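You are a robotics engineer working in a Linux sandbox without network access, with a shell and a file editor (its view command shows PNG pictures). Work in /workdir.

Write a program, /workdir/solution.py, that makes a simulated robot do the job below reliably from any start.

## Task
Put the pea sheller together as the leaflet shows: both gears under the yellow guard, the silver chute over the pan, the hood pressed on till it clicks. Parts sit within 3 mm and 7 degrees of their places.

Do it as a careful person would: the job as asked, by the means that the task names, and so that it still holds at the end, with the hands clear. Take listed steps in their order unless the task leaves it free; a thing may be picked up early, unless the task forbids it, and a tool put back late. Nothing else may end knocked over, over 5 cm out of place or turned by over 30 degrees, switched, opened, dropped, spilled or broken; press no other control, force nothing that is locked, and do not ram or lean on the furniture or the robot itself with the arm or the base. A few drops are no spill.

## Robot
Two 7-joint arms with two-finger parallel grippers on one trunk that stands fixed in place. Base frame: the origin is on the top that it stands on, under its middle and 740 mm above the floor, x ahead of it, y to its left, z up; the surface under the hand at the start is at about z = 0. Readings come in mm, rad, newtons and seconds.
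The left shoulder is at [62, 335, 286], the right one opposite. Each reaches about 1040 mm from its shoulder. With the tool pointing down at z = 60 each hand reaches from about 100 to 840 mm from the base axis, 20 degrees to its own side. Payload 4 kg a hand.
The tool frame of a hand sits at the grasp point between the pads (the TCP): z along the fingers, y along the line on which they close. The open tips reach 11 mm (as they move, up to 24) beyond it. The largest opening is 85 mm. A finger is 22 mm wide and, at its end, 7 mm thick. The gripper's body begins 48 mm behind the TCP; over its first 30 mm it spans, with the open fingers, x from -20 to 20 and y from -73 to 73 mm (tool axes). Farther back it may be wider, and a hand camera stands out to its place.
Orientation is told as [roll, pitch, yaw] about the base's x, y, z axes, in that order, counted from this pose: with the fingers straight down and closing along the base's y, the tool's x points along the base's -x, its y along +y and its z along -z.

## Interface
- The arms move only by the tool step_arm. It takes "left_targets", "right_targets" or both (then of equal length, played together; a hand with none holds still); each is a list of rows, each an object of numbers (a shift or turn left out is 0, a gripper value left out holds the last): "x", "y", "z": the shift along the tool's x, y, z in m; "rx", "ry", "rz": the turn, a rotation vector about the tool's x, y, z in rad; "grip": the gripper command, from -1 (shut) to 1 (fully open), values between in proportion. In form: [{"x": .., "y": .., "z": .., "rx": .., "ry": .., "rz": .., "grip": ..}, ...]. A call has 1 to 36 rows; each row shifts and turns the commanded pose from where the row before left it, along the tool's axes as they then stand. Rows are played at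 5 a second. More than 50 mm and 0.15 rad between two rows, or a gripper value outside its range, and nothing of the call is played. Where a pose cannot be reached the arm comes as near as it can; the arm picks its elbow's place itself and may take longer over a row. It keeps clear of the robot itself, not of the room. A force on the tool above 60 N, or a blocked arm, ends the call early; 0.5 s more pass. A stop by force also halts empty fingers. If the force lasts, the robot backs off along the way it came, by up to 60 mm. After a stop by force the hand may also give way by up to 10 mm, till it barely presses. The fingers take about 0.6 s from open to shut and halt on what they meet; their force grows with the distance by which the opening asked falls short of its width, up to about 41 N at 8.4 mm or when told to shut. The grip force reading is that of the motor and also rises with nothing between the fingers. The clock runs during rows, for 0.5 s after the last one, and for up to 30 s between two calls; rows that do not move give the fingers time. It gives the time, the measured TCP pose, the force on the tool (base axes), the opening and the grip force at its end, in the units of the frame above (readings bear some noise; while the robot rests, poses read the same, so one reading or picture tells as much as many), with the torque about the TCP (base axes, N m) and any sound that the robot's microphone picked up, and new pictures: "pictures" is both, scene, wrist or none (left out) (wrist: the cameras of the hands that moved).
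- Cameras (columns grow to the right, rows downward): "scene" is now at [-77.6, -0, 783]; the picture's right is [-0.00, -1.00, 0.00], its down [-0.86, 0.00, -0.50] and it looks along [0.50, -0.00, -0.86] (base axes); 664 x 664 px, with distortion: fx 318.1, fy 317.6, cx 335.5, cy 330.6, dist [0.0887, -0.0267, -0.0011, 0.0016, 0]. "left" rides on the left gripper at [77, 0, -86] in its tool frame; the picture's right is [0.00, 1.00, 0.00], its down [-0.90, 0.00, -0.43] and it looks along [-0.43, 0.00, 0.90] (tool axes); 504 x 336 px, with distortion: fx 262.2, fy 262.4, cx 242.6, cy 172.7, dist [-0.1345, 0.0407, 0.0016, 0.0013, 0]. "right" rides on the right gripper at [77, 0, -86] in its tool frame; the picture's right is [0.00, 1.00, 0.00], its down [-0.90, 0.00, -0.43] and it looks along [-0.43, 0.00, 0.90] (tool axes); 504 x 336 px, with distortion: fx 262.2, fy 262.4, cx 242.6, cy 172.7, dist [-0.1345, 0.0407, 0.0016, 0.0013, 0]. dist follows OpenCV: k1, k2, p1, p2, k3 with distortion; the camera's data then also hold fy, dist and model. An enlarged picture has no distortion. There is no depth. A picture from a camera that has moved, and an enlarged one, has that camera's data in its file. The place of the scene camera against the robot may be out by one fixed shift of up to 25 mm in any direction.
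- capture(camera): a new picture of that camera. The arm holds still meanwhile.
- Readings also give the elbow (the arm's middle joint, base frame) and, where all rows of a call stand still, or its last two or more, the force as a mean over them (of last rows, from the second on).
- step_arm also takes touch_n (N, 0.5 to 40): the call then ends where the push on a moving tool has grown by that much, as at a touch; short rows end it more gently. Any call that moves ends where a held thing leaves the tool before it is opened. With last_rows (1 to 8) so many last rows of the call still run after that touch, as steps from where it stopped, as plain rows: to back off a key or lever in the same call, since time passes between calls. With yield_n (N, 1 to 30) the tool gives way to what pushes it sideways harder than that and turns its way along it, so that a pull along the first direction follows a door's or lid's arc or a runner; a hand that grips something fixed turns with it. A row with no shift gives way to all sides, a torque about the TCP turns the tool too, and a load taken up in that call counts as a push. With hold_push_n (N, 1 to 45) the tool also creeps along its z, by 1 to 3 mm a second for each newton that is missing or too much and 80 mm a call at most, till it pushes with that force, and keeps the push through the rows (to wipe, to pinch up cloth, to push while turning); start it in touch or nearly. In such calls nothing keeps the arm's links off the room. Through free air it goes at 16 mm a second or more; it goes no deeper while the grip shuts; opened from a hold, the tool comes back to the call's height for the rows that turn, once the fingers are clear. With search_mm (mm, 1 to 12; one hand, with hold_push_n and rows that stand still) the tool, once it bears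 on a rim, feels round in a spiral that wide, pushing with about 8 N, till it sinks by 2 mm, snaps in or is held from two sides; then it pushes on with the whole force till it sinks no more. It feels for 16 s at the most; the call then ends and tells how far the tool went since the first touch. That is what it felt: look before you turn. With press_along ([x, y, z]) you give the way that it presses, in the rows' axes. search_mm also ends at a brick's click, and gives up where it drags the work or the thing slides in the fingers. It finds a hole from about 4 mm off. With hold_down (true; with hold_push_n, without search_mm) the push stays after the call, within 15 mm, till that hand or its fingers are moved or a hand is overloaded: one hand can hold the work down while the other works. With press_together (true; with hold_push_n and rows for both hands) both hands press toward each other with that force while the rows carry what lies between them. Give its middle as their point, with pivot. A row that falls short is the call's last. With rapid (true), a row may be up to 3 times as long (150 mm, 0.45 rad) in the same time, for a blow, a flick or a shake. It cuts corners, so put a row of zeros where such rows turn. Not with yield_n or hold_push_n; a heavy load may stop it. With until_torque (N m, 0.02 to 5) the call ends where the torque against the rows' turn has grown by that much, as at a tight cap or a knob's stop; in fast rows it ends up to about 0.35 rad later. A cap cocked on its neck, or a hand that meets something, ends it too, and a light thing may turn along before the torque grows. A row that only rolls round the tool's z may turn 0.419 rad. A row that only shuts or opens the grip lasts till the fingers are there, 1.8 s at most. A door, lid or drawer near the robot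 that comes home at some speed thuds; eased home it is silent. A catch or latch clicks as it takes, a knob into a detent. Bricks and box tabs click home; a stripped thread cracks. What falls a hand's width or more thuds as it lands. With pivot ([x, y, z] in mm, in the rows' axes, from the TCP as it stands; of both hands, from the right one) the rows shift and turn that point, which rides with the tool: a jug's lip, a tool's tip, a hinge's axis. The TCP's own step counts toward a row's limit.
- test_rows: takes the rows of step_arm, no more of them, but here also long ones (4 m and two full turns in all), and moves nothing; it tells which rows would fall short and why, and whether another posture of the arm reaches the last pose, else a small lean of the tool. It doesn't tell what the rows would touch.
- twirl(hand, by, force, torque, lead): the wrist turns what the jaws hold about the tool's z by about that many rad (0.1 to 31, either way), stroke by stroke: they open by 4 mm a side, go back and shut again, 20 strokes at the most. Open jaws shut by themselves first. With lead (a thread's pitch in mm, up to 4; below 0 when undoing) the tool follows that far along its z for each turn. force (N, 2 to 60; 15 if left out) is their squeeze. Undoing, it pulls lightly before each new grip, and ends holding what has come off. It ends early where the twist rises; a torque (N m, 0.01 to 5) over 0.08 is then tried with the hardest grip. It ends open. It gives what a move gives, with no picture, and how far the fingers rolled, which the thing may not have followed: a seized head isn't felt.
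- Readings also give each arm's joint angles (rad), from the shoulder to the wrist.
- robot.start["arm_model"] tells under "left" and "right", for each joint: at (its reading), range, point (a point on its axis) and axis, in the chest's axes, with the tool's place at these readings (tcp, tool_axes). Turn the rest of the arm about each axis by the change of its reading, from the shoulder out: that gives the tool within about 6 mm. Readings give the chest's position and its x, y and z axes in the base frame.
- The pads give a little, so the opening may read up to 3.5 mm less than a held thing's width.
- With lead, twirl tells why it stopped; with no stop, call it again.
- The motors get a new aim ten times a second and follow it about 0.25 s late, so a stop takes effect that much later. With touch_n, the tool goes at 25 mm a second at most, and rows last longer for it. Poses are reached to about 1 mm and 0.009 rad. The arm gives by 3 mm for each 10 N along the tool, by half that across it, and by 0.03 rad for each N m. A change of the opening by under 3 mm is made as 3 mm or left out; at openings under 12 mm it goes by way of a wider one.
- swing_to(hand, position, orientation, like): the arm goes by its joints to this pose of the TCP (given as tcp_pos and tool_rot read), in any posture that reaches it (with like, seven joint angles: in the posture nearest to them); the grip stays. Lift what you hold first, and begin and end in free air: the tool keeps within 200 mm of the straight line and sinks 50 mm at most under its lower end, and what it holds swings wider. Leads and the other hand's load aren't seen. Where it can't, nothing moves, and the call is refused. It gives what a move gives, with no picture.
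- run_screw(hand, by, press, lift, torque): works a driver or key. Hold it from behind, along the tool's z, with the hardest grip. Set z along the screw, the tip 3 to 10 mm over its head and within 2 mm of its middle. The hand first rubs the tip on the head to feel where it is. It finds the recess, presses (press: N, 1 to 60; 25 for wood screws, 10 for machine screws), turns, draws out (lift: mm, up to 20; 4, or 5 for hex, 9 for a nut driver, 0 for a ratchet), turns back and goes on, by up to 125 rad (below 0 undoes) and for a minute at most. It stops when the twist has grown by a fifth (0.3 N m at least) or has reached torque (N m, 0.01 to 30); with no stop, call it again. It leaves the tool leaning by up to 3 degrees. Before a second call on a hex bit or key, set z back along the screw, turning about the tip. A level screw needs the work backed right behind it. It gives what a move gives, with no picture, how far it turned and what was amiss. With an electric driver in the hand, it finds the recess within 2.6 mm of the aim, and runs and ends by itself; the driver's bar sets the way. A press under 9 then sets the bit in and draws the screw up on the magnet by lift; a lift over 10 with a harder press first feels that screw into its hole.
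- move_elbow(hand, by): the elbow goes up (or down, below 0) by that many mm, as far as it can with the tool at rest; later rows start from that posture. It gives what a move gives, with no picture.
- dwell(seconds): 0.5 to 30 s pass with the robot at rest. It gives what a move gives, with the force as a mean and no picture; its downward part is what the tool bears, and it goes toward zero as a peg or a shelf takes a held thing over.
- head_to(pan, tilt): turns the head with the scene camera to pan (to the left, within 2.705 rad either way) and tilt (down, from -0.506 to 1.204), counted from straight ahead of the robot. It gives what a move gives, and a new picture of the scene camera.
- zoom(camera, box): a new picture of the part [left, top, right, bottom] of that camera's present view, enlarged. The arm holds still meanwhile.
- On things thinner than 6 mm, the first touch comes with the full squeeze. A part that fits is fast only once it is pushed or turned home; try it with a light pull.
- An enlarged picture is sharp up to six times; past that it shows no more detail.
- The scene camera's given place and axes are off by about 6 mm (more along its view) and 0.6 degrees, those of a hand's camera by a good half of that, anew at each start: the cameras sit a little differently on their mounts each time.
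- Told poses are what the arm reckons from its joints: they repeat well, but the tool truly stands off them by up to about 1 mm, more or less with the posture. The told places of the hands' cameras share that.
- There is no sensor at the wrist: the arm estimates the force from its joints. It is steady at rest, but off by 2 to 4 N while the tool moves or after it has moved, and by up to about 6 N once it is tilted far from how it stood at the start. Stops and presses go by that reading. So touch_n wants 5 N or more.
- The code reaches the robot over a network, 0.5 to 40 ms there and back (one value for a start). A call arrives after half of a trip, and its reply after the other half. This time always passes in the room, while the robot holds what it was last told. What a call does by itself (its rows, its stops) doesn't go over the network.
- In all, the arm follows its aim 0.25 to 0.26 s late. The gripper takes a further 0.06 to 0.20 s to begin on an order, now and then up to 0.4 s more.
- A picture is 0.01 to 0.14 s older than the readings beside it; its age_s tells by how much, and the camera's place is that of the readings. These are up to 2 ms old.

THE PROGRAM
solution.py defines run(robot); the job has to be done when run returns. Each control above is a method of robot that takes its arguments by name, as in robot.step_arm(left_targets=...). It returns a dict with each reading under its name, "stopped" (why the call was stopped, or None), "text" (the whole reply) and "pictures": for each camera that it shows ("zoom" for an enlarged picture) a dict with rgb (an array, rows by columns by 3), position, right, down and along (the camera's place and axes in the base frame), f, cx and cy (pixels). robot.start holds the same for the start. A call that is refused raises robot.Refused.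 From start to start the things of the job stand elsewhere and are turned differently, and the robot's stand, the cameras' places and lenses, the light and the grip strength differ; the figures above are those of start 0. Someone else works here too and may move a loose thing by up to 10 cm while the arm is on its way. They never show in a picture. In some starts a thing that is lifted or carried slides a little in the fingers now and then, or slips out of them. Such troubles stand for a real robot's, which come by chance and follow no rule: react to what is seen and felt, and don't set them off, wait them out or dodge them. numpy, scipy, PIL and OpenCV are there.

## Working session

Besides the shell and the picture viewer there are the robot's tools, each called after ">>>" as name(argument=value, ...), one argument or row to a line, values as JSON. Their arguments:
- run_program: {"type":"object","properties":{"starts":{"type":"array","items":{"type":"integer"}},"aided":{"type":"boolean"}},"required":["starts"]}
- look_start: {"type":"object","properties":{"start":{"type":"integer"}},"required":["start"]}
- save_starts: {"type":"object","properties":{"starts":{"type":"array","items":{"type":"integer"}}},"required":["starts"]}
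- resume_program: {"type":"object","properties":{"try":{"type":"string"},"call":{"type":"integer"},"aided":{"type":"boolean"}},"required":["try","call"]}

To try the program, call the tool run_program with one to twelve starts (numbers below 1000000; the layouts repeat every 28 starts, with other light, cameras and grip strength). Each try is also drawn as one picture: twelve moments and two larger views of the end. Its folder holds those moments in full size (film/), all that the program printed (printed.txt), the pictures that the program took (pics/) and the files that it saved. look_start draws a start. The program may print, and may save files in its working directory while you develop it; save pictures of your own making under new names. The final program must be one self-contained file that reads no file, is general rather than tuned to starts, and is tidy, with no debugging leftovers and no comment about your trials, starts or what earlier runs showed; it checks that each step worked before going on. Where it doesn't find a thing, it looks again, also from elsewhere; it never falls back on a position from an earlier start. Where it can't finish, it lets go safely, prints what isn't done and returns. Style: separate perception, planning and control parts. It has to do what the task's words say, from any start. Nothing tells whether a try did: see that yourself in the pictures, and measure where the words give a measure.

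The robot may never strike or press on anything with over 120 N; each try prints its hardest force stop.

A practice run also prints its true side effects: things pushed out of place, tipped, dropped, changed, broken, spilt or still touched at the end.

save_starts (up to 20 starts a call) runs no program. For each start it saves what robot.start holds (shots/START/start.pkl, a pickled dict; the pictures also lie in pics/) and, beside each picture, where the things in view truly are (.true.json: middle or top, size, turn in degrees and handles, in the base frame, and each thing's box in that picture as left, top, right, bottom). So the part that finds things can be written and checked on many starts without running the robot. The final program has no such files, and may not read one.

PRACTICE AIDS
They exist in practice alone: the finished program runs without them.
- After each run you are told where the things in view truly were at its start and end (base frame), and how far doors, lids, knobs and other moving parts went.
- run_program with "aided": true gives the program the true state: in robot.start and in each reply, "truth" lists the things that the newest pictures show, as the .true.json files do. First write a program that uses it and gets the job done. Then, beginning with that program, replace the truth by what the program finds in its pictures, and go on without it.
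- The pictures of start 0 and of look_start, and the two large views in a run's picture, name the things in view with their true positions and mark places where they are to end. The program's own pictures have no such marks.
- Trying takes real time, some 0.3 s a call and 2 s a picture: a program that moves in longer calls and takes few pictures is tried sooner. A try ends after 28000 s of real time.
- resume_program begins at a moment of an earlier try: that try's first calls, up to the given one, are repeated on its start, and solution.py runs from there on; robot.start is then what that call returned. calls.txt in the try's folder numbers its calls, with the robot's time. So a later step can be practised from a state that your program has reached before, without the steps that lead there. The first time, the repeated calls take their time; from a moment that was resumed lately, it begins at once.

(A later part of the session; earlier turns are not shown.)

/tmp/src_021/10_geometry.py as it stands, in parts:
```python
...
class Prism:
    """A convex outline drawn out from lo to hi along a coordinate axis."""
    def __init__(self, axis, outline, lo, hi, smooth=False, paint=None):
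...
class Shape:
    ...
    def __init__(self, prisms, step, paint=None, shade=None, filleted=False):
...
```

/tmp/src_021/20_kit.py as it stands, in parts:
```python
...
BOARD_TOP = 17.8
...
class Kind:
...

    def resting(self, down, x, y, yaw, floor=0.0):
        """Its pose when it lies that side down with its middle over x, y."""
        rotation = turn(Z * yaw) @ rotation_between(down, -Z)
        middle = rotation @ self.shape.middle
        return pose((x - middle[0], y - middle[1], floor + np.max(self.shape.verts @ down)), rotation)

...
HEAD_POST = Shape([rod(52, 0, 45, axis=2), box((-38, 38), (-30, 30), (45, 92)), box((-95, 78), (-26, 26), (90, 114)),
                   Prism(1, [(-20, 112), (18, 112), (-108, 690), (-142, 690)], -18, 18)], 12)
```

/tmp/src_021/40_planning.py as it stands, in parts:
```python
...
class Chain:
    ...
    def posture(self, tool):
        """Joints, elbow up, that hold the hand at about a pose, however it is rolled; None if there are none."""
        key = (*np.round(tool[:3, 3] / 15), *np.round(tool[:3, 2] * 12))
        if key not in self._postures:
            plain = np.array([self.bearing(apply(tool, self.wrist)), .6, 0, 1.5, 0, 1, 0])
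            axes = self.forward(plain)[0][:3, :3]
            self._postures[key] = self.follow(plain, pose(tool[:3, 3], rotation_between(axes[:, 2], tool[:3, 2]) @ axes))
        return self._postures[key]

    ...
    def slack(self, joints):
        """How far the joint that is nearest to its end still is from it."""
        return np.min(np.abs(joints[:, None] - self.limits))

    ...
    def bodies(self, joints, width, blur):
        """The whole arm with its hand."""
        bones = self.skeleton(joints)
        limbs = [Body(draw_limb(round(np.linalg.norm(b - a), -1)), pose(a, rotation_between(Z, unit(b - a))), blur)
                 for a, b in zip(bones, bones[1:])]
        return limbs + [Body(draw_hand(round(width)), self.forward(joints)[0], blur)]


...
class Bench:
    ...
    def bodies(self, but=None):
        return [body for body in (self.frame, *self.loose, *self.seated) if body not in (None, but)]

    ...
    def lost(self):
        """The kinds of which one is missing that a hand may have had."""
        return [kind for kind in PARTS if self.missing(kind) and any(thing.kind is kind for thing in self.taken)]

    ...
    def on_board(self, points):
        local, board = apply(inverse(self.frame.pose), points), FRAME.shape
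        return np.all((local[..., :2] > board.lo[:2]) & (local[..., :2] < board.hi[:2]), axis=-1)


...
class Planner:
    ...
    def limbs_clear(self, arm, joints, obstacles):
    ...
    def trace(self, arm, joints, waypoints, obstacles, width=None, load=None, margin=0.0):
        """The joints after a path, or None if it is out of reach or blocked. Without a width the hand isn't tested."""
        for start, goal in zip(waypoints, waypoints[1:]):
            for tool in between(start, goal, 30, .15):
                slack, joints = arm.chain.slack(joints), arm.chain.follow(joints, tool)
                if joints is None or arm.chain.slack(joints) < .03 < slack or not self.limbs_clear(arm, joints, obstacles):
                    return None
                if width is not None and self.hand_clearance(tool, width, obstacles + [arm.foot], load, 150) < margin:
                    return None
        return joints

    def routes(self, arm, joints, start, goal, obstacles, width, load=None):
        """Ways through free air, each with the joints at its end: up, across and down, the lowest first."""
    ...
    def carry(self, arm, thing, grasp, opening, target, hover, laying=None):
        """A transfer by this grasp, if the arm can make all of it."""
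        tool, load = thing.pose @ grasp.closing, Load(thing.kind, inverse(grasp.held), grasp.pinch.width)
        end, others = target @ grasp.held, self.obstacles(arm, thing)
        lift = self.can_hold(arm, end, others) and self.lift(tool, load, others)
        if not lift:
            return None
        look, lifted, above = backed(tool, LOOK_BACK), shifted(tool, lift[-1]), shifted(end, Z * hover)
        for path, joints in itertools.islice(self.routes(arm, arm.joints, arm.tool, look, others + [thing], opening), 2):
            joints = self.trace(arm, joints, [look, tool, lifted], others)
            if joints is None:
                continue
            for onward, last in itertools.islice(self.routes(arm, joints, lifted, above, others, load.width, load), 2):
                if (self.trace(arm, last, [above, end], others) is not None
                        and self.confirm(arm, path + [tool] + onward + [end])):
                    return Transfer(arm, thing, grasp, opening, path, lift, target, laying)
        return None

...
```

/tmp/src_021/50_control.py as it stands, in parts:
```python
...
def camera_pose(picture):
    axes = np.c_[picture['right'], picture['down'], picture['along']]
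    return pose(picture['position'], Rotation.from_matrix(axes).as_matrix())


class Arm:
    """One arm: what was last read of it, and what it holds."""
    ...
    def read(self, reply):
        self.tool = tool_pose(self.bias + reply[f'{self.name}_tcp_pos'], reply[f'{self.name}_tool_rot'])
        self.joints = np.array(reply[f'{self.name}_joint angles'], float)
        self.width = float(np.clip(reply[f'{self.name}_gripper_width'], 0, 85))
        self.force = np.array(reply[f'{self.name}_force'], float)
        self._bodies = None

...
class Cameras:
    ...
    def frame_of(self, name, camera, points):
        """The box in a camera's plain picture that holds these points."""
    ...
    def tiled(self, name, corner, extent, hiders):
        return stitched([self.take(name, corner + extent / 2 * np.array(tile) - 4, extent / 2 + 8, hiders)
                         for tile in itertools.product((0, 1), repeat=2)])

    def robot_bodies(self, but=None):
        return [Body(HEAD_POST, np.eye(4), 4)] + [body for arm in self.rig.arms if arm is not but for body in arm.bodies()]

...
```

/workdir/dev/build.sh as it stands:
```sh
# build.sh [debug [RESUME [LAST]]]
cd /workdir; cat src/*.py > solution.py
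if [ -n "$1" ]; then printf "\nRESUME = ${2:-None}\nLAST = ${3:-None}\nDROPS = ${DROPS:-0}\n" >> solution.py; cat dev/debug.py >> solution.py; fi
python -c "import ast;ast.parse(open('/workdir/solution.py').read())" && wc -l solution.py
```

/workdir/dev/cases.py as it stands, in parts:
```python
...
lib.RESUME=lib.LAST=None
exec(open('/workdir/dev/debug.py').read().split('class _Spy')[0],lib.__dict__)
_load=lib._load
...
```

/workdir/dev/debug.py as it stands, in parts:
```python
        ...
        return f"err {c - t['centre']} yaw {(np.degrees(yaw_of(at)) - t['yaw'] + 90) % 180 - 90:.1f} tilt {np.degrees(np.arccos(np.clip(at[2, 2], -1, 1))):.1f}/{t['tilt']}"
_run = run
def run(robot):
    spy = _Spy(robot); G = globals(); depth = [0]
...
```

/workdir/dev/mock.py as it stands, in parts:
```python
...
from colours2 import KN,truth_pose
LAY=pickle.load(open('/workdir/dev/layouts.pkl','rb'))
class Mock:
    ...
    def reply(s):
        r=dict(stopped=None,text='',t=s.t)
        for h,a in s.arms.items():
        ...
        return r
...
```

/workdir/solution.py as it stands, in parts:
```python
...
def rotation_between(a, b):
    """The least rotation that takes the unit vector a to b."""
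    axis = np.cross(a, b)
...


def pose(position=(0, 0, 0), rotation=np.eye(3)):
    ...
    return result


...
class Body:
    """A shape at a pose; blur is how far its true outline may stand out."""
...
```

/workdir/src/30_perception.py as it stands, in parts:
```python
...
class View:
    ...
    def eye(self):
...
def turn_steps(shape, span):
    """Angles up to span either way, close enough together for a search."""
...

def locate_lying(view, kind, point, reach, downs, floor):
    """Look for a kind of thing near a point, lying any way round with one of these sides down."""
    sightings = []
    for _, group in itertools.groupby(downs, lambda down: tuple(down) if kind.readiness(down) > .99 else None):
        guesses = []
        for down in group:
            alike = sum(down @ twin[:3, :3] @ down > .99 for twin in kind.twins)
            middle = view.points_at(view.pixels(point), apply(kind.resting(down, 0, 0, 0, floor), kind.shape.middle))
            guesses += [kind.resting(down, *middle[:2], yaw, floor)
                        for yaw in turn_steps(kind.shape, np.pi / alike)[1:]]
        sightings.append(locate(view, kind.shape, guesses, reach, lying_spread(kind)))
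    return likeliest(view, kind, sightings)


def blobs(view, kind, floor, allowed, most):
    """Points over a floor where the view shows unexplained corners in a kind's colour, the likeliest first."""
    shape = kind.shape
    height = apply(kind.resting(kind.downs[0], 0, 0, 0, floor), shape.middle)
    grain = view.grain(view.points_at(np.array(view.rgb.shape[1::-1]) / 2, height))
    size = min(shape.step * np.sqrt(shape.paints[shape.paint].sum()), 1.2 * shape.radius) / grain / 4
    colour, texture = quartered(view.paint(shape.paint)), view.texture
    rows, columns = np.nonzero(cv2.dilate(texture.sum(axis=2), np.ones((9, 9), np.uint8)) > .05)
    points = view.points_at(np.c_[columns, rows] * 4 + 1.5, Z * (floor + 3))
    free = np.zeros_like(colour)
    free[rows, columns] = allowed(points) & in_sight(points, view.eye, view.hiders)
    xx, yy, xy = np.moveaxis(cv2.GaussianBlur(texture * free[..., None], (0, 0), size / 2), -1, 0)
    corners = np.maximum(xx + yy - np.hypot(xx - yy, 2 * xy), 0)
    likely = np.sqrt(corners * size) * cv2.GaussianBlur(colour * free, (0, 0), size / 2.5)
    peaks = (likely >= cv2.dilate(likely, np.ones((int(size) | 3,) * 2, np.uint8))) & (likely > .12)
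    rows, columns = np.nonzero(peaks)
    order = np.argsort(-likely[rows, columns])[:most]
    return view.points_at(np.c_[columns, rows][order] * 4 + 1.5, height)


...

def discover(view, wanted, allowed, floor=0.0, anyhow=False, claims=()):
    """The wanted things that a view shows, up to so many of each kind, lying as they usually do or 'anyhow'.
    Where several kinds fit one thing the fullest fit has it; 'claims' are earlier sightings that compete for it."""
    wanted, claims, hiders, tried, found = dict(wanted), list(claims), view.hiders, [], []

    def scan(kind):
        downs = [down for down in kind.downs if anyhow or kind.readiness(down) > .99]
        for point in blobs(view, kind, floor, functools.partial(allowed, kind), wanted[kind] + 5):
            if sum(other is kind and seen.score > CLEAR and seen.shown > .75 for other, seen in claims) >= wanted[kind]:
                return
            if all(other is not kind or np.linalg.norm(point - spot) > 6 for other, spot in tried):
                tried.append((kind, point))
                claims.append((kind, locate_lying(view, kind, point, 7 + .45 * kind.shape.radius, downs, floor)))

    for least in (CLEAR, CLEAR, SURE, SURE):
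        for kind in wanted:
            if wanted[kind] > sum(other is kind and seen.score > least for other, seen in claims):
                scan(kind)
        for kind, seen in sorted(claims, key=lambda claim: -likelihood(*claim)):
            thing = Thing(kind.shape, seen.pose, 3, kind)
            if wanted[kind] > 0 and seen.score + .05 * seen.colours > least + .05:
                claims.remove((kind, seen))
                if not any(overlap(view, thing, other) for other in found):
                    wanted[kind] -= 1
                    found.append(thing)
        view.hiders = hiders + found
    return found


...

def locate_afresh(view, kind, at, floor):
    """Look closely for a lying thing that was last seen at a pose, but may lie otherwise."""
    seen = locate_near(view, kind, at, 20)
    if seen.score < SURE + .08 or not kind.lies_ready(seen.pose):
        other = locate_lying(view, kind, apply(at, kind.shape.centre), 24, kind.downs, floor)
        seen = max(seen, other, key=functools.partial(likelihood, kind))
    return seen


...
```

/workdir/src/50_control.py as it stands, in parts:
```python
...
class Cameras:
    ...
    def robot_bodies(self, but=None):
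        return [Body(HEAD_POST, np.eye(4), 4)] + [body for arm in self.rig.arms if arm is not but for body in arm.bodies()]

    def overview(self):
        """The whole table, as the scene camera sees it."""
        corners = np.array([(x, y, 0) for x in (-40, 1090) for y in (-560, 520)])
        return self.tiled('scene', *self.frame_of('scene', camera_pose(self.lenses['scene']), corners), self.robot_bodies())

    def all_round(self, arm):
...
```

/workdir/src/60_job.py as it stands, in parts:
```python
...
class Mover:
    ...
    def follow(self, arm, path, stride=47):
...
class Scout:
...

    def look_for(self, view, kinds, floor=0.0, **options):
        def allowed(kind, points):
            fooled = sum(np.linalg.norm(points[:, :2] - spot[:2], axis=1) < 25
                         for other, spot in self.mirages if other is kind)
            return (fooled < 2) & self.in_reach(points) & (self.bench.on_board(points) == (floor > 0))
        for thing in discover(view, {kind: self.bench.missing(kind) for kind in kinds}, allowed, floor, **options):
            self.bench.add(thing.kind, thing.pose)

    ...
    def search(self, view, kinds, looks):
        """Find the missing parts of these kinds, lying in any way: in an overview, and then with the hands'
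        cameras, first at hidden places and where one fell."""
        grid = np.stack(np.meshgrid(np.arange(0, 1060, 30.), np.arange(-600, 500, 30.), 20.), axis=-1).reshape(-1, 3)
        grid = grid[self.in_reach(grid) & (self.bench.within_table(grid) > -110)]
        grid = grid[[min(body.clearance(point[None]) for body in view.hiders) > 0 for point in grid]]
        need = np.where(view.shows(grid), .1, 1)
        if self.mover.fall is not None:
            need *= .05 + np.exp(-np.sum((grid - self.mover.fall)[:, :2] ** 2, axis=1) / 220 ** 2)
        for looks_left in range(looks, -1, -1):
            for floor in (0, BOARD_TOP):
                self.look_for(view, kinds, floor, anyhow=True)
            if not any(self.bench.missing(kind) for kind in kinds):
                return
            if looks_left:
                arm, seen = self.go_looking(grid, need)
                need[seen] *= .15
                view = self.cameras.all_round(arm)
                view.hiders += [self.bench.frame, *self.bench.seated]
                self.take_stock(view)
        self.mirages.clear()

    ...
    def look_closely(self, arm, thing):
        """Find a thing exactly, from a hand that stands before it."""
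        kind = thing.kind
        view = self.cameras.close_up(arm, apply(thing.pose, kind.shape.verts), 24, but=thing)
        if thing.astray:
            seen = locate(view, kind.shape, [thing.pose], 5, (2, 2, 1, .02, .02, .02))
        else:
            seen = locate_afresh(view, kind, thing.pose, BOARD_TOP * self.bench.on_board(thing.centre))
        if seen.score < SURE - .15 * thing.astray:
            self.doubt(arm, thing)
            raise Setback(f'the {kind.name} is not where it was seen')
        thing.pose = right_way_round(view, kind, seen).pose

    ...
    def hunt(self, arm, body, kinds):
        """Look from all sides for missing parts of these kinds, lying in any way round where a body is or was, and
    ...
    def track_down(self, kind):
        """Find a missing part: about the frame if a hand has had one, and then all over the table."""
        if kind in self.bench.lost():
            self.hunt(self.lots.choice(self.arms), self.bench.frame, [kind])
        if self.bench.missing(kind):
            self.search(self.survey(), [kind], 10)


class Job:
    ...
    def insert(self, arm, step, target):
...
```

```bash
cd /workdir; cat src/00_head.py src/10_geometry.py; awk 'length>120{print FILENAME": "FNR": "length}' src/*.py
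```

```text
"""Put the pea sheller together as its leaflet shows.

The file has five parts: geometry, the kit's drawings, perception, planning and control.
Lengths are in mm, angles in rad, and poses are 4 x 4 matrices.
"""
import contextlib
import functools
import itertools
from dataclasses import dataclass, replace

import cv2
import numpy as np
from numpy.lib.stride_tricks import sliding_window_view
from scipy.optimize import least_squares
from scipy.spatial import ConvexHull
from scipy.spatial.transform import Rotation


# =============================================================================================
# Geometry
# =============================================================================================

X, Y, Z = np.eye(3)


def turn(rotvec):
    """Rotation matrix of a rotation vector."""
    return cv2.Rodrigues(np.array(rotvec, float))[0]


def rotvec_of(rotation):
    return Rotation.from_matrix(rotation[:3, :3]).as_rotvec()


def rotation_between(a, b):
    """The least rotation that takes the unit vector a to b."""
    axis = np.cross(a, b)
    if np.linalg.norm(axis) < 1e-6:
        axis = np.cross(a, Y if abs(a[1]) < .9 else Z)
    return turn(unit(axis) * np.arccos(np.clip(a @ b, -1, 1)))


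def pose(position=(0, 0, 0), rotation=np.eye(3)):
    result = np.eye(4)
    result[:3, :3], result[:3, 3] = rotation, position
    return result


def planar(x, y, yaw, z=0.0):
    return pose((x, y, z), turn(Z * yaw))


def nudge(six):
    """Pose from a shift and a rotation vector."""
    return pose(six[:3], turn(six[3:6]))


def inverse(a):
    return pose(-a[:3, :3].T @ a[:3, 3], a[:3, :3].T)


def apply(a, points):
    return np.asarray(points, float) @ a[:3, :3].T + a[:3, 3]


def shifted(a, shift):
    return pose(a[:3, 3] + shift, a[:3, :3])


def yaw_of(a):
    return np.arctan2(a[1, 0], a[0, 0])


def angle_between(a, b):
    return np.arccos(np.clip((np.sum(a[:3, :3] * b[:3, :3]) - 1) / 2, -1, 1))


def gap_between(a, b):
    return np.linalg.norm(a[:3, 3] - b[:3, 3])


def part_way(start, goal, share):
    """The pose that lies that share of the way from one pose to another."""
    rotation = start[:3, :3] @ turn(rotvec_of(inverse(start) @ goal) * share)
    return pose(start[:3, 3] + (goal - start)[:3, 3] * share, rotation)


def unit(v):
    return v / np.maximum(np.linalg.norm(v, axis=-1, keepdims=True), 1e-9)


def thinned(items, most):
    """Up to so many of the items, evenly spread."""
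    return items if len(items) <= most else items[np.linspace(0, len(items) - 1, most).astype(int)]


class Prism:
    """A convex outline drawn out from lo to hi along a coordinate axis."""

    def __init__(self, axis, outline, lo, hi, smooth=False, paint=None):
        outline = np.array(outline, float)
        n = len(outline)
        self.smooth, self.paint = smooth, paint
        self.verts = np.vstack([np.insert(outline, axis, end, axis=1) for end in sorted((lo, hi))])
        along = np.eye(3)[axis]
        sides = unit(np.cross(np.roll(self.verts[:n], -1, axis=0) - self.verts[:n], along))
        sides *= np.sign(np.sum(sides * (self.verts[:n] - self.verts.mean(0)), axis=1))[:, None]
        self.normals = np.vstack([sides, -along, along])
        self.offsets = np.max(self.verts @ self.normals.T, axis=0)
        self.edges = [edge for i in range(n) for edge in (
            (i, (i + 1) % n, i, n), (n + i, n + (i + 1) % n, i, n + 1), (i, n + i, (i - 1) % n, i))]
        self.centre = (self.verts.min(0) + self.verts.max(0)) / 2
        self.radius = np.linalg.norm(self.verts - self.centre, axis=1).max()

    def distance(self, points):
        """Lower bound of each point's distance from the prism; below zero inside it."""
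        return np.max(points @ self.normals.T - self.offsets, axis=1)

    def hides(self, points, eye, grow):
        """Which points the prism, grown by that much, hides from the eye; none if it is the eye's own housing."""
        hidden = np.zeros(len(points), bool)
        rays = points - eye
        nearest = np.clip(rays @ (self.centre - eye) / np.sum(rays * rays, axis=1), 0, 1)
        close = np.linalg.norm(eye + rays * nearest[:, None] - self.centre, axis=1) < self.radius + 2 * abs(grow)
        if close.any() and self.distance(eye[None]) > grow:
            rate = rays[close] @ self.normals.T
            rate[np.abs(rate) < 1e-9] = 1e-9
            crossing = (self.offsets + grow - self.normals @ eye) / rate
            enter = np.where(rate < 0, crossing, 0).max(axis=1)
            leave = np.where(rate > 0, crossing, 1).min(axis=1)
            hidden[close] = enter < leave
        return hidden


def box(x, y, z, paint=None):
    return Prism(2, [(x[0], y[0]), (x[1], y[0]), (x[1], y[1]), (x[0], y[1])], *z, paint=paint)


def rod(radius, lo, hi, at=(0, 0), axis=0, paint=None):
    angles = np.arange(32) * np.pi / 16
    outline = np.c_[np.cos(angles), np.sin(angles)] * radius + at
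    return Prism(axis, outline, lo, hi, smooth=True, paint=paint)


def flipped(outline, first=1, second=1):
    return np.array(outline, float) * (first, second)


class Shape:
    """A union of prisms, with sample points along its edges and over its faces.
    It has the colour 'paint' where its prisms have none of their own, and no telling colour within 'shade'.
    If it is 'filleted', its hollow edges don't show."""

    def __init__(self, prisms, step, paint=None, shade=None, filleted=False):
        self.prisms, self.step, self.paint, self.shade, self.filleted = prisms, step, paint, shade, filleted
        self.verts = np.vstack([p.verts for p in prisms])
        self.lo, self.hi = self.verts.min(0), self.verts.max(0)
        self.centre = (self.lo + self.hi) / 2
        self.radius = np.linalg.norm(self.verts - self.centre, axis=1).max()
        self._sample_edges(step)
        self._sample_faces(2 * step)

    def _sample_edges(self, step):
        rows, first = [], 0
        for prism in self.prisms:
            for a, b, left, right in prism.edges:
                count = max(1, int(round(np.linalg.norm(prism.verts[a] - prism.verts[b]) / step)))
                rows += [(first + a, first + b, (k + .5) / count, *prism.normals[left], *prism.normals[right])
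                         for k in range(count)]
            first += len(prism.verts)
        rows = np.array(rows)
        a, b = self.verts[rows[:, 0].astype(int)], self.verts[rows[:, 1].astype(int)]
        points, left, right = a + (b - a) * rows[:, 2:3], rows[:, 3:6], rows[:, 6:9]
        cosine = np.sum(left * right, axis=1, keepdims=True)
        bare = [self.distance(points + .12 * one - .12 * unit(other - one * cosine)) > 0
                for one, other in ((left, right), (right, left))]
        hollow = (self.distance(points + .12 * (left + right)) < 0) & (not self.filleted)
        covered = [self.distance(points + .12 * one + .12 * unit(other - one * cosine)) < 0
                   for one, other in ((left, right), (right, left))]
        real = (bare[0] & bare[1]) | (bare[0] & covered[0] & hollow) | (bare[1] & covered[1] & hollow)
        self.points, self.tangents = points[real], unit(b - a)[real]
        self.left, self.right = left[real], right[real]
        self.inner = ~(bare[0] & bare[1])[real]
        self.sharp = cosine[real, 0] < .9

    def _sample_faces(self, step):
        points, normals, paints = [], [], []
        for prism in self.prisms:
            lo, hi = prism.verts.min(0), prism.verts.max(0)
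            ticks = [np.linspace(a, b, 2 * max(1, round((b - a) / step)) + 1)[1::2] for a, b in zip(lo, hi)]
            for axis, sign in itertools.product(range(3), (-1, 1)):
                start = np.stack(np.meshgrid(*[[(lo, hi)[sign > 0][i] + sign] if i == axis else ticks[i]
                                               for i in range(3)]), axis=-1).reshape(-1, 3)
                facing = sign * prism.normals[:, axis]
                travel = np.where(facing > 1e-6, (start @ prism.normals.T - prism.offsets)
                                  / np.maximum(facing, 1e-6), -np.inf)
                hit = start - sign * np.eye(3)[axis] * travel.max(axis=1)[:, None]
                face = prism.normals[travel.argmax(axis=1)]
                keep = ((prism.distance(hit) < 1e-6) & (np.abs(face[:, axis]) > .7)
                        & (self.distance(hit + .1 * face) > 0))
                points.append(hit[keep])
                normals.append(face[keep])
                paints += [prism.paint or self.paint] * keep.sum()
        self.skin, self.skin_normals = np.vstack(points), np.vstack(normals)
        if self.shade:
            paints = ['shade' if dark else paint for dark, paint in zip(self.shade.distance(self.skin) < 0, paints)]
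        self.paints = {name: np.array([paint == name for paint in paints]) for name in dict.fromkeys(paints)}
        painted = self.skin[self.paints[self.paint]]
        self.middle = (painted.min(0) + painted.max(0)) / 2

    def distance(self, points):
        return np.min([prism.distance(points) for prism in self.prisms], axis=0)

    def hides(self, points, eye, grow=-.06):
        hidden = np.zeros(len(points), bool)
        for prism in self.prisms:
            hidden[~hidden] = prism.hides(points[~hidden], eye, grow)
        return hidden

    def edges_seen(self, eye, most):
        """Up to so many points on edges that show from the eye, and the edges' directions."""
        rays = eye - self.points
        left, right = np.sum(rays * self.left, axis=1), np.sum(rays * self.right, axis=1)
        border = (left * right < 0) & ~self.inner
        crease = self.sharp & np.where(self.inner, np.maximum(left, right) > 0, np.minimum(left, right) > 0)
        index = thinned(np.flatnonzero(border | crease), most)
        index = index[~self.hides(self.points[index], eye)]
        return self.points[index], self.tangents[index]

    def skin_seen(self, eye, most):
        """Up to so many points of each colour that show from the eye, and their colours."""
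        facing = np.sum(unit(eye - self.skin) * self.skin_normals, axis=1) > .2
        groups = [thinned(self.skin[facing & painted], most) for painted in self.paints.values()]
        points, paints = np.vstack(groups), np.repeat(list(self.paints), [len(group) for group in groups])
        shown = ~self.hides(points, eye)
        return points[shown], paints[shown]


@dataclass(eq=False)
class Body:
    """A shape at a pose; blur is how far its true outline may stand out."""
    shape: Shape
    pose: np.ndarray
    blur: float = .4

    @property
    def centre(self):
        return apply(self.pose, self.shape.centre)

    @property
    def bounds(self):
        """The lowest and the highest corner of a box round it."""
        half = np.abs(self.pose[:3, :3]) @ (self.shape.hi - self.shape.centre)
        return self.centre - half, self.centre + half

    def near(self, lo, hi):
        """Whether it may reach into the box between these corners."""
        least, most = self.bounds
        return (least < hi).all() and (most > lo).all()

    def hides(self, points, eye, grow):
        back = inverse(self.pose)
        return self.shape.hides(apply(back, points), apply(back, eye), grow)

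    def clearance(self, points, radii=0.0):
        """The least distance of these points, or balls, from the body."""
        local = apply(inverse(self.pose), points)
        rough = np.max(np.maximum(self.shape.lo - local, local - self.shape.hi), axis=1) - radii
        close = rough < 30
        if not close.any():
            return 30.0
        return np.min(self.shape.distance(local[close]) - np.broadcast_to(radii, len(points))[close])
src/40_planning.py: 71: 121
src/40_planning.py: 411: 123
src/40_planning.py: 556: 121
src/50_control.py: 196: 123
src/50_control.py: 201: 124
```

```bash
cd /workdir; cp -r src /tmp/src_022; cat > /tmp/e.py <<'EOF'
import sys; sys.path.insert(0,'/workdir/dev'); from ed import *
sub('20_kit.py','def resting(self, down, x, y, yaw, floor=0.0):','def resting(self, down, x, y, yaw):',
 '"""Its pose when it lies that side down with its middle over x, y."""','"""Its pose when it lies on the table, that side down, with its middle over x, y."""',
 'floor + np.max(self.shape.verts @ down)), rotation)','np.max(self.shape.verts @ down)), rotation)')
sub('30_perception.py','def locate_lying(view, kind, point, reach, downs, floor):','def locate_lying(view, kind, point, reach, downs):',
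 'kind.resting(down, 0, 0, 0, floor), kind.shape.middle))','kind.resting(down, 0, 0, 0), kind.shape.middle))',
 '''            guesses += [kind.resting(down, *middle[:2], yaw, floor)
                        for yaw in turn_steps(kind.shape, np.pi / alike)[1:]]
''','''            guesses += [kind.resting(down, *middle[:2], yaw) for yaw in turn_steps(kind.shape, np.pi / alike)[1:]]
''',
 'def blobs(view, kind, floor, allowed, most):','def blobs(view, kind, allowed, most):',
 'Points over a floor where','Points over the table where',
 'kind.resting(kind.downs[0], 0, 0, 0, floor)','kind.resting(kind.downs[0], 0, 0, 0)',
 'Z * (floor + 3))','3 * Z)',
 'def discover(view, wanted, allowed, floor=0.0, anyhow=False, claims=()):','def discover(view, wanted, allowed, anyhow=False, claims=()):',
 'blobs(view, kind, floor, functools','blobs(view, kind, functools',
 '7 + .45 * kind.shape.radius, downs, floor)))','7 + .45 * kind.shape.radius, downs)))',
 'def locate_afresh(view, kind, at, floor):','def locate_afresh(view, kind, at):',
 '24, kind.downs, floor)','24, kind.downs)')
sub('60_job.py','''    def look_for(self, view, kinds, floor=0.0, **options):
''','''    def look_for(self, view, kinds, **options):
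        """Enter in the record the missing things of these kinds that a view shows on the table."""
''',
 '(self.bench.on_board(points) == (floor > 0))','~self.bench.on_board(points)',
 'allowed, floor, **options)','allowed, **options)',
 '''            for floor in (0, BOARD_TOP):
                self.look_for(view, kinds, floor, anyhow=True)
''','''            self.look_for(view, kinds, anyhow=True)
''',
 'locate_afresh(view, kind, thing.pose, BOARD_TOP * self.bench.on_board(thing.centre))','locate_afresh(view, kind, thing.pose)',
 '''        """Find a missing part: about the frame if a hand has had one, and then all over the table."""
        if kind in self.bench.lost():
            self.hunt(self.lots.choice(self.arms), self.bench.frame, [kind])
''','''        """Find a missing part about the frame or, failing that, anywhere on the table."""
        self.hunt(self.lots.choice(self.arms), self.bench.frame, [kind])
''')
sub('40_planning.py','''            self._postures[key] = self.follow(plain, pose(tool[:3, 3], rotation_between(axes[:, 2], tool[:3, 2]) @ axes))
''','''            goal = pose(tool[:3, 3], rotation_between(axes[:, 2], tool[:3, 2]) @ axes)
            self._postures[key] = self.follow(plain, goal)
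''',
'''                if joints is None or arm.chain.slack(joints) < .03 < slack or not self.limbs_clear(arm, joints, obstacles):
                    return None
''','''                if joints is None or arm.chain.slack(joints) < .03 < slack:
                    return None
                if not self.limbs_clear(arm, joints, obstacles):
                    return None
''',
'''        for path, joints in itertools.islice(self.routes(arm, arm.joints, arm.tool, look, others + [thing], opening), 2):
''','''        approaches = self.routes(arm, arm.joints, arm.tool, look, others + [thing], opening)
        for path, joints in itertools.islice(approaches, 2):
''')
sub('50_control.py','''        return [Body(HEAD_POST, np.eye(4), 4)] + [body for arm in self.rig.arms if arm is not but for body in arm.bodies()]
''','''        limbs = [body for arm in self.rig.arms if arm is not but for body in arm.bodies()]
        return [Body(HEAD_POST, np.eye(4), 4)] + limbs
''',
'''        return self.tiled('scene', *self.frame_of('scene', camera_pose(self.lenses['scene']), corners), self.robot_bodies())
''','''        window = self.frame_of('scene', camera_pose(self.lenses['scene']), corners)
        return self.tiled('scene', *window, self.robot_bodies())
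''')
sub('00_head.py','''The file has five parts: geometry, the kit's drawings, perception, planning and control.
''','''The file has six parts: geometry, the kit's drawings, perception, planning, control, and the job that joins them.
''')
EOF
python /tmp/e.py; sh dev/build.sh; awk 'length>120{print FILENAME": "FNR": "length}' src/*.py; python -m pyflakes solution.py 2>&1 | head; python - <<'EOF'
import ast,re
s=open('/workdir/solution.py').read(); t=ast.parse(s)
names=[n.name for n in ast.walk(t) if isinstance(n,(ast.FunctionDef,ast.ClassDef))]+[x.id for n in t.body if isinstance(n,ast.Assign) for x in ast.walk(n.targets[0]) if isinstance(x,ast.Name)]
for n in sorted(set(names)):
    if len(re.findall(r'\b'+n+r'\b',s))<2: print('unused',n)
for n in ast.walk(t):
    if isinstance(n,ast.FunctionDef):
        body={x.id for x in ast.walk(n) if isinstance(x,ast.Name)}
        for a in n.args.args:
            if a.arg not in body and a.arg not in('self','_'): print('unused arg',n.name,a.arg)
attrs={x.attr for x in ast.walk(t) if isinstance(x,ast.Attribute) and isinstance(x.ctx,ast.Store)}-{x.attr for x in ast.walk(t) if isinstance(x,ast.Attribute) and isinstance(x.ctx,ast.Load)}
print('unread attrs',attrs)
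EOF
cat dev/mock.py | head -150 | grep -n "locate_afresh\|discover\|locate_lying\|Dragnet\|hunt"
```

```text
2748 solution.py
python3.13: No module named pyflakes
unused run
unread attrs {'force', 'smooth'}
64:    lib.locate_near=lambda v,k,at,r:Sighting(at,1,1); lib.calibrate=lambda v,f,s:(f,np.eye(4),1); lib.likelihood=lambda k,s:s.score; lib.locate_lying=lambda *a:Sighting(np.eye(4))
```

```bash
cd /workdir; cat > /tmp/e.py <<'EOF'
import sys; sys.path.insert(0,'/workdir/dev'); from ed import *
sub('10_geometry.py','def __init__(self, axis, outline, lo, hi, smooth=False, paint=None):','def __init__(self, axis, outline, lo, hi, paint=None):',
 'self.smooth, self.paint = smooth, paint','self.paint = paint',
 'Prism(axis, outline, lo, hi, smooth=True, paint=paint)','Prism(axis, outline, lo, hi, paint)')
sub('50_control.py',"""        self.force = np.array(reply[f'{self.name}_force'], float)
""",'')
sub('/workdir/dev/debug.py',"""_run = run
""","""_read = Arm.read
Arm.read = lambda a, reply: (_read(a, reply), setattr(a, 'force', np.array(reply[a.name + '_force'], float)))[0]
_run = run
""")
EOF
python /tmp/e.py; grep -n "smooth" src/*.py dev/mock.py dev/debug.py; sh dev/build.sh; cd dev; python mock.py "[0,7]" | cut -c1-250; cat benchall.sh; grep -n "discover\|locate_afresh\|floor" bench.py | cut -c1-200
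```

```text
2747 solution.py
0 sim 468 cpu 23 calls 191 tests 66 sw 12 pea p:r0 bronz:r0 bronz:l0 crank:r12 nylon:l0 nylon:l0 plain:r29*33/0 plain:l0 press:l0 press:r11 hull :r0 feed :l0 gear :l0 hood:l44*44/0 hood:l0 |
7 sim 390 cpu 11 calls 164 tests 57 sw 9 pea p:r0 bronz:r0 bronz:r0 crank:l12 nylon:r0 nylon:r0 plain:r3 press:l0 press:l0 hull :l0 feed :r0 gear :r0 hood:r0 |
cd /workdir/dev; export OMP_NUM_THREADS=1 OPENBLAS_NUM_THREADS=1; (python bench.py "(${1:-R})[0::2]" > /tmp/a.txt 2>&1 & python bench.py "(${1:-R})[1::2]" > /tmp/b.txt 2>&1; wait); cat /tmp/a.txt /tmp/b.txt | sort | awk 'NF>2{print} {t+=$2} END{print NR, t/NR}'
```

```bash
cd /workdir; DROPS="(0.7,2,110,[0,1,3,4,6,7,9,10,11,12])" sh dev/build.sh debug
```

```text
2928 solution.py
```

>>> run_program(
  starts=[131,132,133,134,135,136,137,138],
  aided=true,
)

```text
start 131: the program ran to its end; ended at 1076 s after 608 calls; force stops 0; side effects: none; picture: runs/023_start131/film.png
truly, at the start (base frame, mm): pea pan middle [639.0, -235.0, 17.0], turned -88.0 degrees; bronze bearing middle [271.0, -180.0, 7.0], turned 177.0 degrees; bronze bearing middle [325.0, -192.0, 7.0], turned 23.0 degrees; nylon bearing middle [301.0, 44.0, 13.0], turned 83.0 degrees; nylon bearing middle [154.0, -203.0, 13.0], turned 0.0 degrees; pressure block middle [130.0, -289.0, 10.0], turned 39.0 degrees; pressure block middle [483.0, 108.0, 10.0], turned -109.0 degrees; crank roller middle [851.0, -145.0, 11.0], turned 9.0 degrees; plain roller middle [824.0, 37.0, 13.0], turned -162.0 degrees; feed chute middle [99.0, 80.0, 23.0], turned 83.0 degrees; hull chute middle [275.0, -41.0, 18.0], turned -87.0 degrees; gear guard middle [175.0, 36.0, 38.0], turned 167.0 degrees; roller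 hood middle [656.0, 99.0, 16.0], turned 2.0 degrees
truly, at the end (base frame, mm): pea pan middle [490.0, -99.0, 35.0], turned 0.0 degrees; bronze bearing middle [536.0, -30.0, 93.0], turned -180.0 degrees; bronze bearing middle [444.0, -30.0, 93.0], turned 0.0 degrees; nylon bearing middle [536.0, -30.0, 113.0], turned -180.0 degrees; nylon bearing middle [444.0, -30.0, 113.0], turned 0.0 degrees; pressure block middle [444.0, -30.0, 137.0], turned 180.0 degrees; crank roller middle [508.0, -30.0, 74.0], turned 0.0 degrees; plain roller middle [482.0, -30.0, 126.0], turned 0.0 degrees; feed chute middle [490.0, -85.0, 107.0], turned 0.0 degrees; hull chute middle [490.0, 25.0, 102.0], turned 0.0 degrees; gear guard middle [419.0, -30.0, 110.0], turned 0.0 degrees; roller hood middle [490.0, -30.0, 154.0], turned 0.0 degrees

start 132: the program ran to its end; ended at 784 s after 496 calls; force stops 0; side effects: none; picture: runs/023_start132/film.png
truly, at the start (base frame, mm): pea pan middle [457.0, -77.0, 17.0], turned -113.0 degrees; bronze bearing middle [27.0, 206.0, 7.0], turned 60.0 degrees; bronze bearing middle [254.0, 109.0, 7.0], turned 123.0 degrees; nylon bearing middle [106.0, -209.0, 13.0], turned -35.0 degrees; nylon bearing middle [135.0, 164.0, 13.0], turned -47.0 degrees; pressure block middle [276.0, 334.0, 10.0], turned 101.0 degrees; pressure block middle [109.0, 35.0, 10.0], turned -83.0 degrees; crank roller middle [178.0, -404.0, 11.0], turned -94.0 degrees; plain roller middle [71.0, -118.0, 13.0], turned 38.0 degrees; feed chute middle [299.0, 218.0, 23.0], turned -22.0 degrees; hull chute middle [453.0, 60.0, 18.0], turned -129.0 degrees; gear guard middle [489.0, 196.0, 38.0], turned -39.0 degrees; roller hood middle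 [386.0, -349.0, 16.0], turned 125.0 degrees; leaflet middle [568.0, -384.0, 133.0], turned -87.0 degrees; roller rest middle [290.0, -340.0, 14.0], turned -90.0 degrees
truly, at the end (base frame, mm): pea pan middle [202.0, -91.0, 35.0], turned -90.0 degrees; bronze bearing middle [270.0, -136.0, 93.0], turned 90.0 degrees; nylon bearing middle [270.0, -44.0, 113.0], turned -90.0 degrees; pressure block middle [270.0, -136.0, 137.0], turned 90.0 degrees; crank roller middle [270.0, -106.0, 74.0], turned -90.0 degrees; plain roller middle [270.0, -82.0, 126.0], turned -90.0 degrees; feed chute middle [215.0, -90.0, 107.0], turned -90.0 degrees; hull chute middle [325.0, -89.0, 102.0], turned -90.0 degrees; gear guard middle [270.0, -18.0, 110.0], turned -90.0 degrees; roller hood middle [270.0, -90.0, 154.0], turned 90.0 degrees

start 133: the program ran to its end; ended at 765 s after 465 calls; force stops 0; side effects: none; picture: runs/023_start133/film.png
truly, at the start (base frame, mm): pea pan middle [794.0, 137.0, 17.0], turned 92.0 degrees; bronze bearing middle [315.0, -99.0, 7.0], turned -116.0 degrees; bronze bearing middle [554.0, -262.0, 7.0], turned 69.0 degrees; nylon bearing middle [495.0, -239.0, 13.0], turned -46.0 degrees; nylon bearing middle [453.0, 82.0, 13.0], turned 177.0 degrees; pressure block middle [436.0, 187.0, 10.0], turned 166.0 degrees; pressure block middle [77.0, -53.0, 10.0], turned 158.0 degrees; crank roller middle [765.0, -188.0, 11.0], turned 8.0 degrees; plain roller middle [579.0, 76.0, 13.0], turned 151.0 degrees; feed chute middle [171.0, -171.0, 23.0], turned 125.0 degrees; hull chute middle [338.0, -202.0, 18.0], turned 167.0 degrees; gear guard middle [291.0, 15.0, 38.0], turned 78.0 degrees; roller hood middle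 [973.0, 58.0, 16.0], turned -56.0 degrees
truly, at the end (base frame, mm): pea pan middle [490.0, -98.0, 35.0], turned 0.0 degrees; bronze bearing middle [444.0, -30.0, 93.0], turned 180.0 degrees; bronze bearing middle [536.0, -30.0, 93.0], turned 0.0 degrees; nylon bearing middle [444.0, -30.0, 113.0], turned 0.0 degrees; nylon bearing middle [536.0, -30.0, 113.0], turned 180.0 degrees; pressure block middle [444.0, -30.0, 137.0], turned -180.0 degrees; crank roller middle [508.0, -30.0, 74.0], turned 0.0 degrees; plain roller middle [480.0, -31.0, 126.0], turned 0.0 degrees; feed chute middle [490.0, -85.0, 107.0], turned 0.0 degrees; hull chute middle [490.0, 25.0, 102.0], turned 0.0 degrees; gear guard middle [418.0, -30.0, 110.0], turned 0.0 degrees; roller hood middle [490.0, -30.0, 154.0], turned 0.0 degrees

start 134: the program ran to its end; ended at 1255 s after 616 calls; force stops 0; side effects: none; picture: runs/023_start134/film.png
truly, at the start (base frame, mm): pea pan middle [429.0, -244.0, 17.0], turned 15.0 degrees; bronze bearing middle [310.0, 48.0, 7.0], turned 53.0 degrees; bronze bearing middle [296.0, 246.0, 7.0], turned 150.0 degrees; nylon bearing middle [310.0, -23.0, 13.0], turned 154.0 degrees; nylon bearing middle [254.0, 80.0, 13.0], turned -31.0 degrees; pressure block middle [453.0, 128.0, 10.0], turned -170.0 degrees; pressure block middle [368.0, 158.0, 10.0], turned -13.0 degrees; crank roller middle [758.0, -133.0, 11.0], turned -1.0 degrees; plain roller middle [605.0, -221.0, 13.0], turned 82.0 degrees; feed chute middle [188.0, -86.0, 23.0], turned 26.0 degrees; hull chute middle [249.0, -273.0, 18.0], turned -152.0 degrees; gear guard middle [92.0, -55.0, 38.0], turned 176.0 degrees; roller hood middle [867.0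, 94.0, 16.0], turned -152.0 degrees
truly, at the end (base frame, mm): pea pan middle [491.0, -98.0, 35.0], turned 0.0 degrees; bronze bearing middle [444.0, -30.0, 93.0], turned 0.0 degrees; bronze bearing middle [536.0, -30.0, 93.0], turned -180.0 degrees; nylon bearing middle [536.0, -30.0, 113.0], turned 180.0 degrees; nylon bearing middle [444.0, -30.0, 113.0], turned 0.0 degrees; pressure block middle [536.0, -29.0, 137.0], turned -179.0 degrees; pressure block middle [444.0, -30.0, 137.0], turned 0.0 degrees; crank roller middle [509.0, -30.0, 74.0], turned 0.0 degrees; plain roller middle [481.0, -30.0, 126.0], turned 0.0 degrees; feed chute middle [490.0, -85.0, 107.0], turned 0.0 degrees; hull chute middle [491.0, 25.0, 102.0], turned 0.0 degrees; gear guard middle [418.0, -30.0, 110.0], turned 0.0 degrees; roller hood middle [490.0, -30.0, 154.0], turned -180.0 degrees

start 135: the program ran to its end; ended at 730 s after 439 calls; force stops 0; side effects: none; picture: runs/023_start135/film.png
truly, at the start (base frame, mm): pea pan middle [629.0, -206.0, 17.0], turned -86.0 degrees; bronze bearing middle [276.0, -50.0, 7.0], turned -144.0 degrees; bronze bearing middle [260.0, 80.0, 7.0], turned -143.0 degrees; nylon bearing middle [174.0, -91.0, 13.0], turned 78.0 degrees; nylon bearing middle [445.0, 216.0, 13.0], turned 151.0 degrees; pressure block middle [411.0, -216.0, 10.0], turned 139.0 degrees; pressure block middle [368.0, 195.0, 10.0], turned 47.0 degrees; crank roller middle [840.0, -151.0, 11.0], turned -3.0 degrees; plain roller middle [498.0, 138.0, 13.0], turned -161.0 degrees; feed chute middle [314.0, -251.0, 23.0], turned -148.0 degrees; hull chute middle [119.0, 10.0, 18.0], turned -72.0 degrees; gear guard middle [129.0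, -247.0, 38.0], turned -87.0 degrees; roller hood middle [847.0, 87.0, 16.0], turned -165.0 degrees
truly, at the end (base frame, mm): pea pan middle [490.0, -98.0, 35.0], turned 0.0 degrees; bronze bearing middle [444.0, -30.0, 93.0], turned 180.0 degrees; bronze bearing middle [536.0, -30.0, 93.0], turned -180.0 degrees; nylon bearing middle [444.0, -30.0, 113.0], turned -180.0 degrees; pressure block middle [444.0, -29.0, 137.0], turned 180.0 degrees; pressure block middle [536.0, -30.0, 137.0], turned 0.0 degrees; crank roller middle [505.0, -30.0, 74.0], turned 0.0 degrees; plain roller middle [482.0, -30.0, 126.0], turned 0.0 degrees; feed chute middle [490.0, -85.0, 107.0], turned 0.0 degrees; hull chute middle [491.0, 25.0, 102.0], turned 0.0 degrees; gear guard middle [418.0, -30.0, 110.0], turned 0.0 degrees; roller hood middle [490.0, -30.0, 154.0], turned 180.0 degrees

start 136: the program ran to its end; ended at 777 s after 457 calls; force stops 0; side effects: none; picture: runs/023_start136/film.png
truly, at the start (base frame, mm): pea pan middle [895.0, -21.0, 17.0], turned 174.0 degrees; bronze bearing middle [564.0, -220.0, 7.0], turned -113.0 degrees; bronze bearing middle [236.0, -141.0, 7.0], turned 131.0 degrees; nylon bearing middle [165.0, -229.0, 13.0], turned -83.0 degrees; nylon bearing middle [293.0, -7.0, 13.0], turned -159.0 degrees; pressure block middle [441.0, 162.0, 10.0], turned 163.0 degrees; pressure block middle [532.0, 103.0, 10.0], turned 46.0 degrees; crank roller middle [871.0, -134.0, 11.0], turned 5.0 degrees; plain roller middle [919.0, 97.0, 13.0], turned 37.0 degrees; feed chute middle [269.0, 81.0, 23.0], turned -8.0 degrees; hull chute middle [378.0, -343.0, 18.0], turned -166.0 degrees; gear guard middle [137.0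, 50.0, 38.0], turned -166.0 degrees; roller hood middle [667.0, 89.0, 16.0], turned 149.0 degrees
truly, at the end (base frame, mm): pea pan middle [490.0, -98.0, 35.0], turned 180.0 degrees; bronze bearing middle [444.0, -30.0, 93.0], turned -180.0 degrees; bronze bearing middle [536.0, -30.0, 93.0], turned -180.0 degrees; nylon bearing middle [536.0, -30.0, 113.0], turned 0.0 degrees; nylon bearing middle [444.0, -30.0, 113.0], turned 180.0 degrees; pressure block middle [444.0, -30.0, 137.0], turned -180.0 degrees; pressure block middle [536.0, -30.0, 137.0], turned 0.0 degrees; crank roller middle [507.0, -30.0, 74.0], turned 0.0 degrees; plain roller middle [482.0, -30.0, 126.0], turned 0.0 degrees; feed chute middle [490.0, -85.0, 107.0], turned 0.0 degrees; hull chute middle [490.0, 25.0, 102.0], turned 0.0 degrees; gear guard middle [419.0, -30.0, 110.0], turned 0.0 degrees; roller hood middle [490.0, -30.0, 154.0], turned -180.0 degrees

start 137: the program ran to its end; ended at 752 s after 456 calls; force stops 0; side effects: none; picture: runs/023_start137/film.png
truly, at the start (base frame, mm): pea pan middle [557.0, 88.0, 17.0], turned 0.0 degrees; bronze bearing middle [356.0, 92.0, 7.0], turned -65.0 degrees; bronze bearing middle [354.0, 211.0, 7.0], turned 60.0 degrees; nylon bearing middle [401.0, -238.0, 13.0], turned -75.0 degrees; nylon bearing middle [233.0, 124.0, 13.0], turned 45.0 degrees; pressure block middle [467.0, -230.0, 10.0], turned -111.0 degrees; pressure block middle [219.0, -151.0, 10.0], turned 117.0 degrees; crank roller middle [767.0, -179.0, 11.0], turned 18.0 degrees; plain roller middle [546.0, -119.0, 17.0], turned 128.0 degrees; feed chute middle [54.0, -131.0, 23.0], turned -101.0 degrees; hull chute middle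 [187.0, -36.0, 18.0], turned -16.0 degrees; gear guard middle [325.0, -179.0, 38.0], turned 53.0 degrees; roller hood middle [830.0, -23.0, 16.0], turned 146.0 degrees; roller rest middle [590.0, -22.0, 14.0], turned 18.0 degrees; leaflet middle [708.0, 314.0, 133.0], turned 0.0 degrees
truly, at the end (base frame, mm): pea pan middle [390.0, -98.0, 35.0], turned 0.0 degrees; bronze bearing middle [436.0, -30.0, 93.0], turned 0.0 degrees; bronze bearing middle [344.0, -30.0, 93.0], turned 0.0 degrees; nylon bearing middle [344.0, -30.0, 113.0], turned 0.0 degrees; pressure block middle [436.0, -30.0, 137.0], turned 180.0 degrees; crank roller middle [409.0, -30.0, 74.0], turned 0.0 degrees; plain roller middle [382.0, -30.0, 126.0], turned 0.0 degrees; feed chute middle [390.0, -85.0, 107.0], turned 0.0 degrees; hull chute middle [391.0, 25.0, 102.0], turned 0.0 degrees; gear guard middle [319.0, -29.0, 110.0], turned 0.0 degrees; roller hood middle [390.0, -30.0, 154.0], turned -180.0 degrees

start 138: the program ran to its end; ended at 882 s after 537 calls; force stops 0; side effects: none; picture: runs/023_start138/film.png
truly, at the start (base frame, mm): pea pan middle [354.0, -206.0, 17.0], turned 0.0 degrees; bronze bearing middle [536.0, -198.0, 7.0], turned -134.0 degrees; bronze bearing middle [319.0, 8.0, 7.0], turned 75.0 degrees; nylon bearing middle [337.0, 206.0, 13.0], turned 43.0 degrees; nylon bearing middle [282.0, 69.0, 13.0], turned 81.0 degrees; pressure block middle [190.0, -43.0, 10.0], turned -17.0 degrees; pressure block middle [540.0, 78.0, 10.0], turned 91.0 degrees; crank roller middle [859.0, -128.0, 11.0], turned -7.0 degrees; plain roller middle [778.0, 114.0, 13.0], turned -103.0 degrees; feed chute middle [168.0, 203.0, 23.0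], turned -63.0 degrees; hull chute middle [206.0, -296.0, 18.0], turned 125.0 degrees; gear guard middle [274.0, -110.0, 38.0], turned -159.0 degrees; roller hood middle [660.0, -170.0, 16.0], turned 74.0 degrees
truly, at the end (base frame, mm): pea pan middle [490.0, -98.0, 35.0], turned 0.0 degrees; bronze bearing middle [444.0, -29.0, 93.0], turned 180.0 degrees; bronze bearing middle [536.0, -29.0, 93.0], turned 0.0 degrees; nylon bearing middle [536.0, -29.0, 113.0], turned -180.0 degrees; nylon bearing middle [444.0, -29.0, 113.0], turned 0.0 degrees; pressure block middle [444.0, -30.0, 137.0], turned 0.0 degrees; pressure block middle [536.0, -29.0, 137.0], turned -180.0 degrees; crank roller middle [507.0, -29.0, 74.0], turned 0.0 degrees; plain roller middle [483.0, -29.0, 126.0], turned 0.0 degrees; feed chute middle [491.0, -85.0, 107.0], turned 0.0 degrees; hull chute middle [490.0, 25.0, 102.0], turned 0.0 degrees; gear guard middle [419.0, -30.0, 110.0], turned 0.0 degrees; roller hood middle [490.0, -30.0, 154.0], turned 0.0 degrees
```

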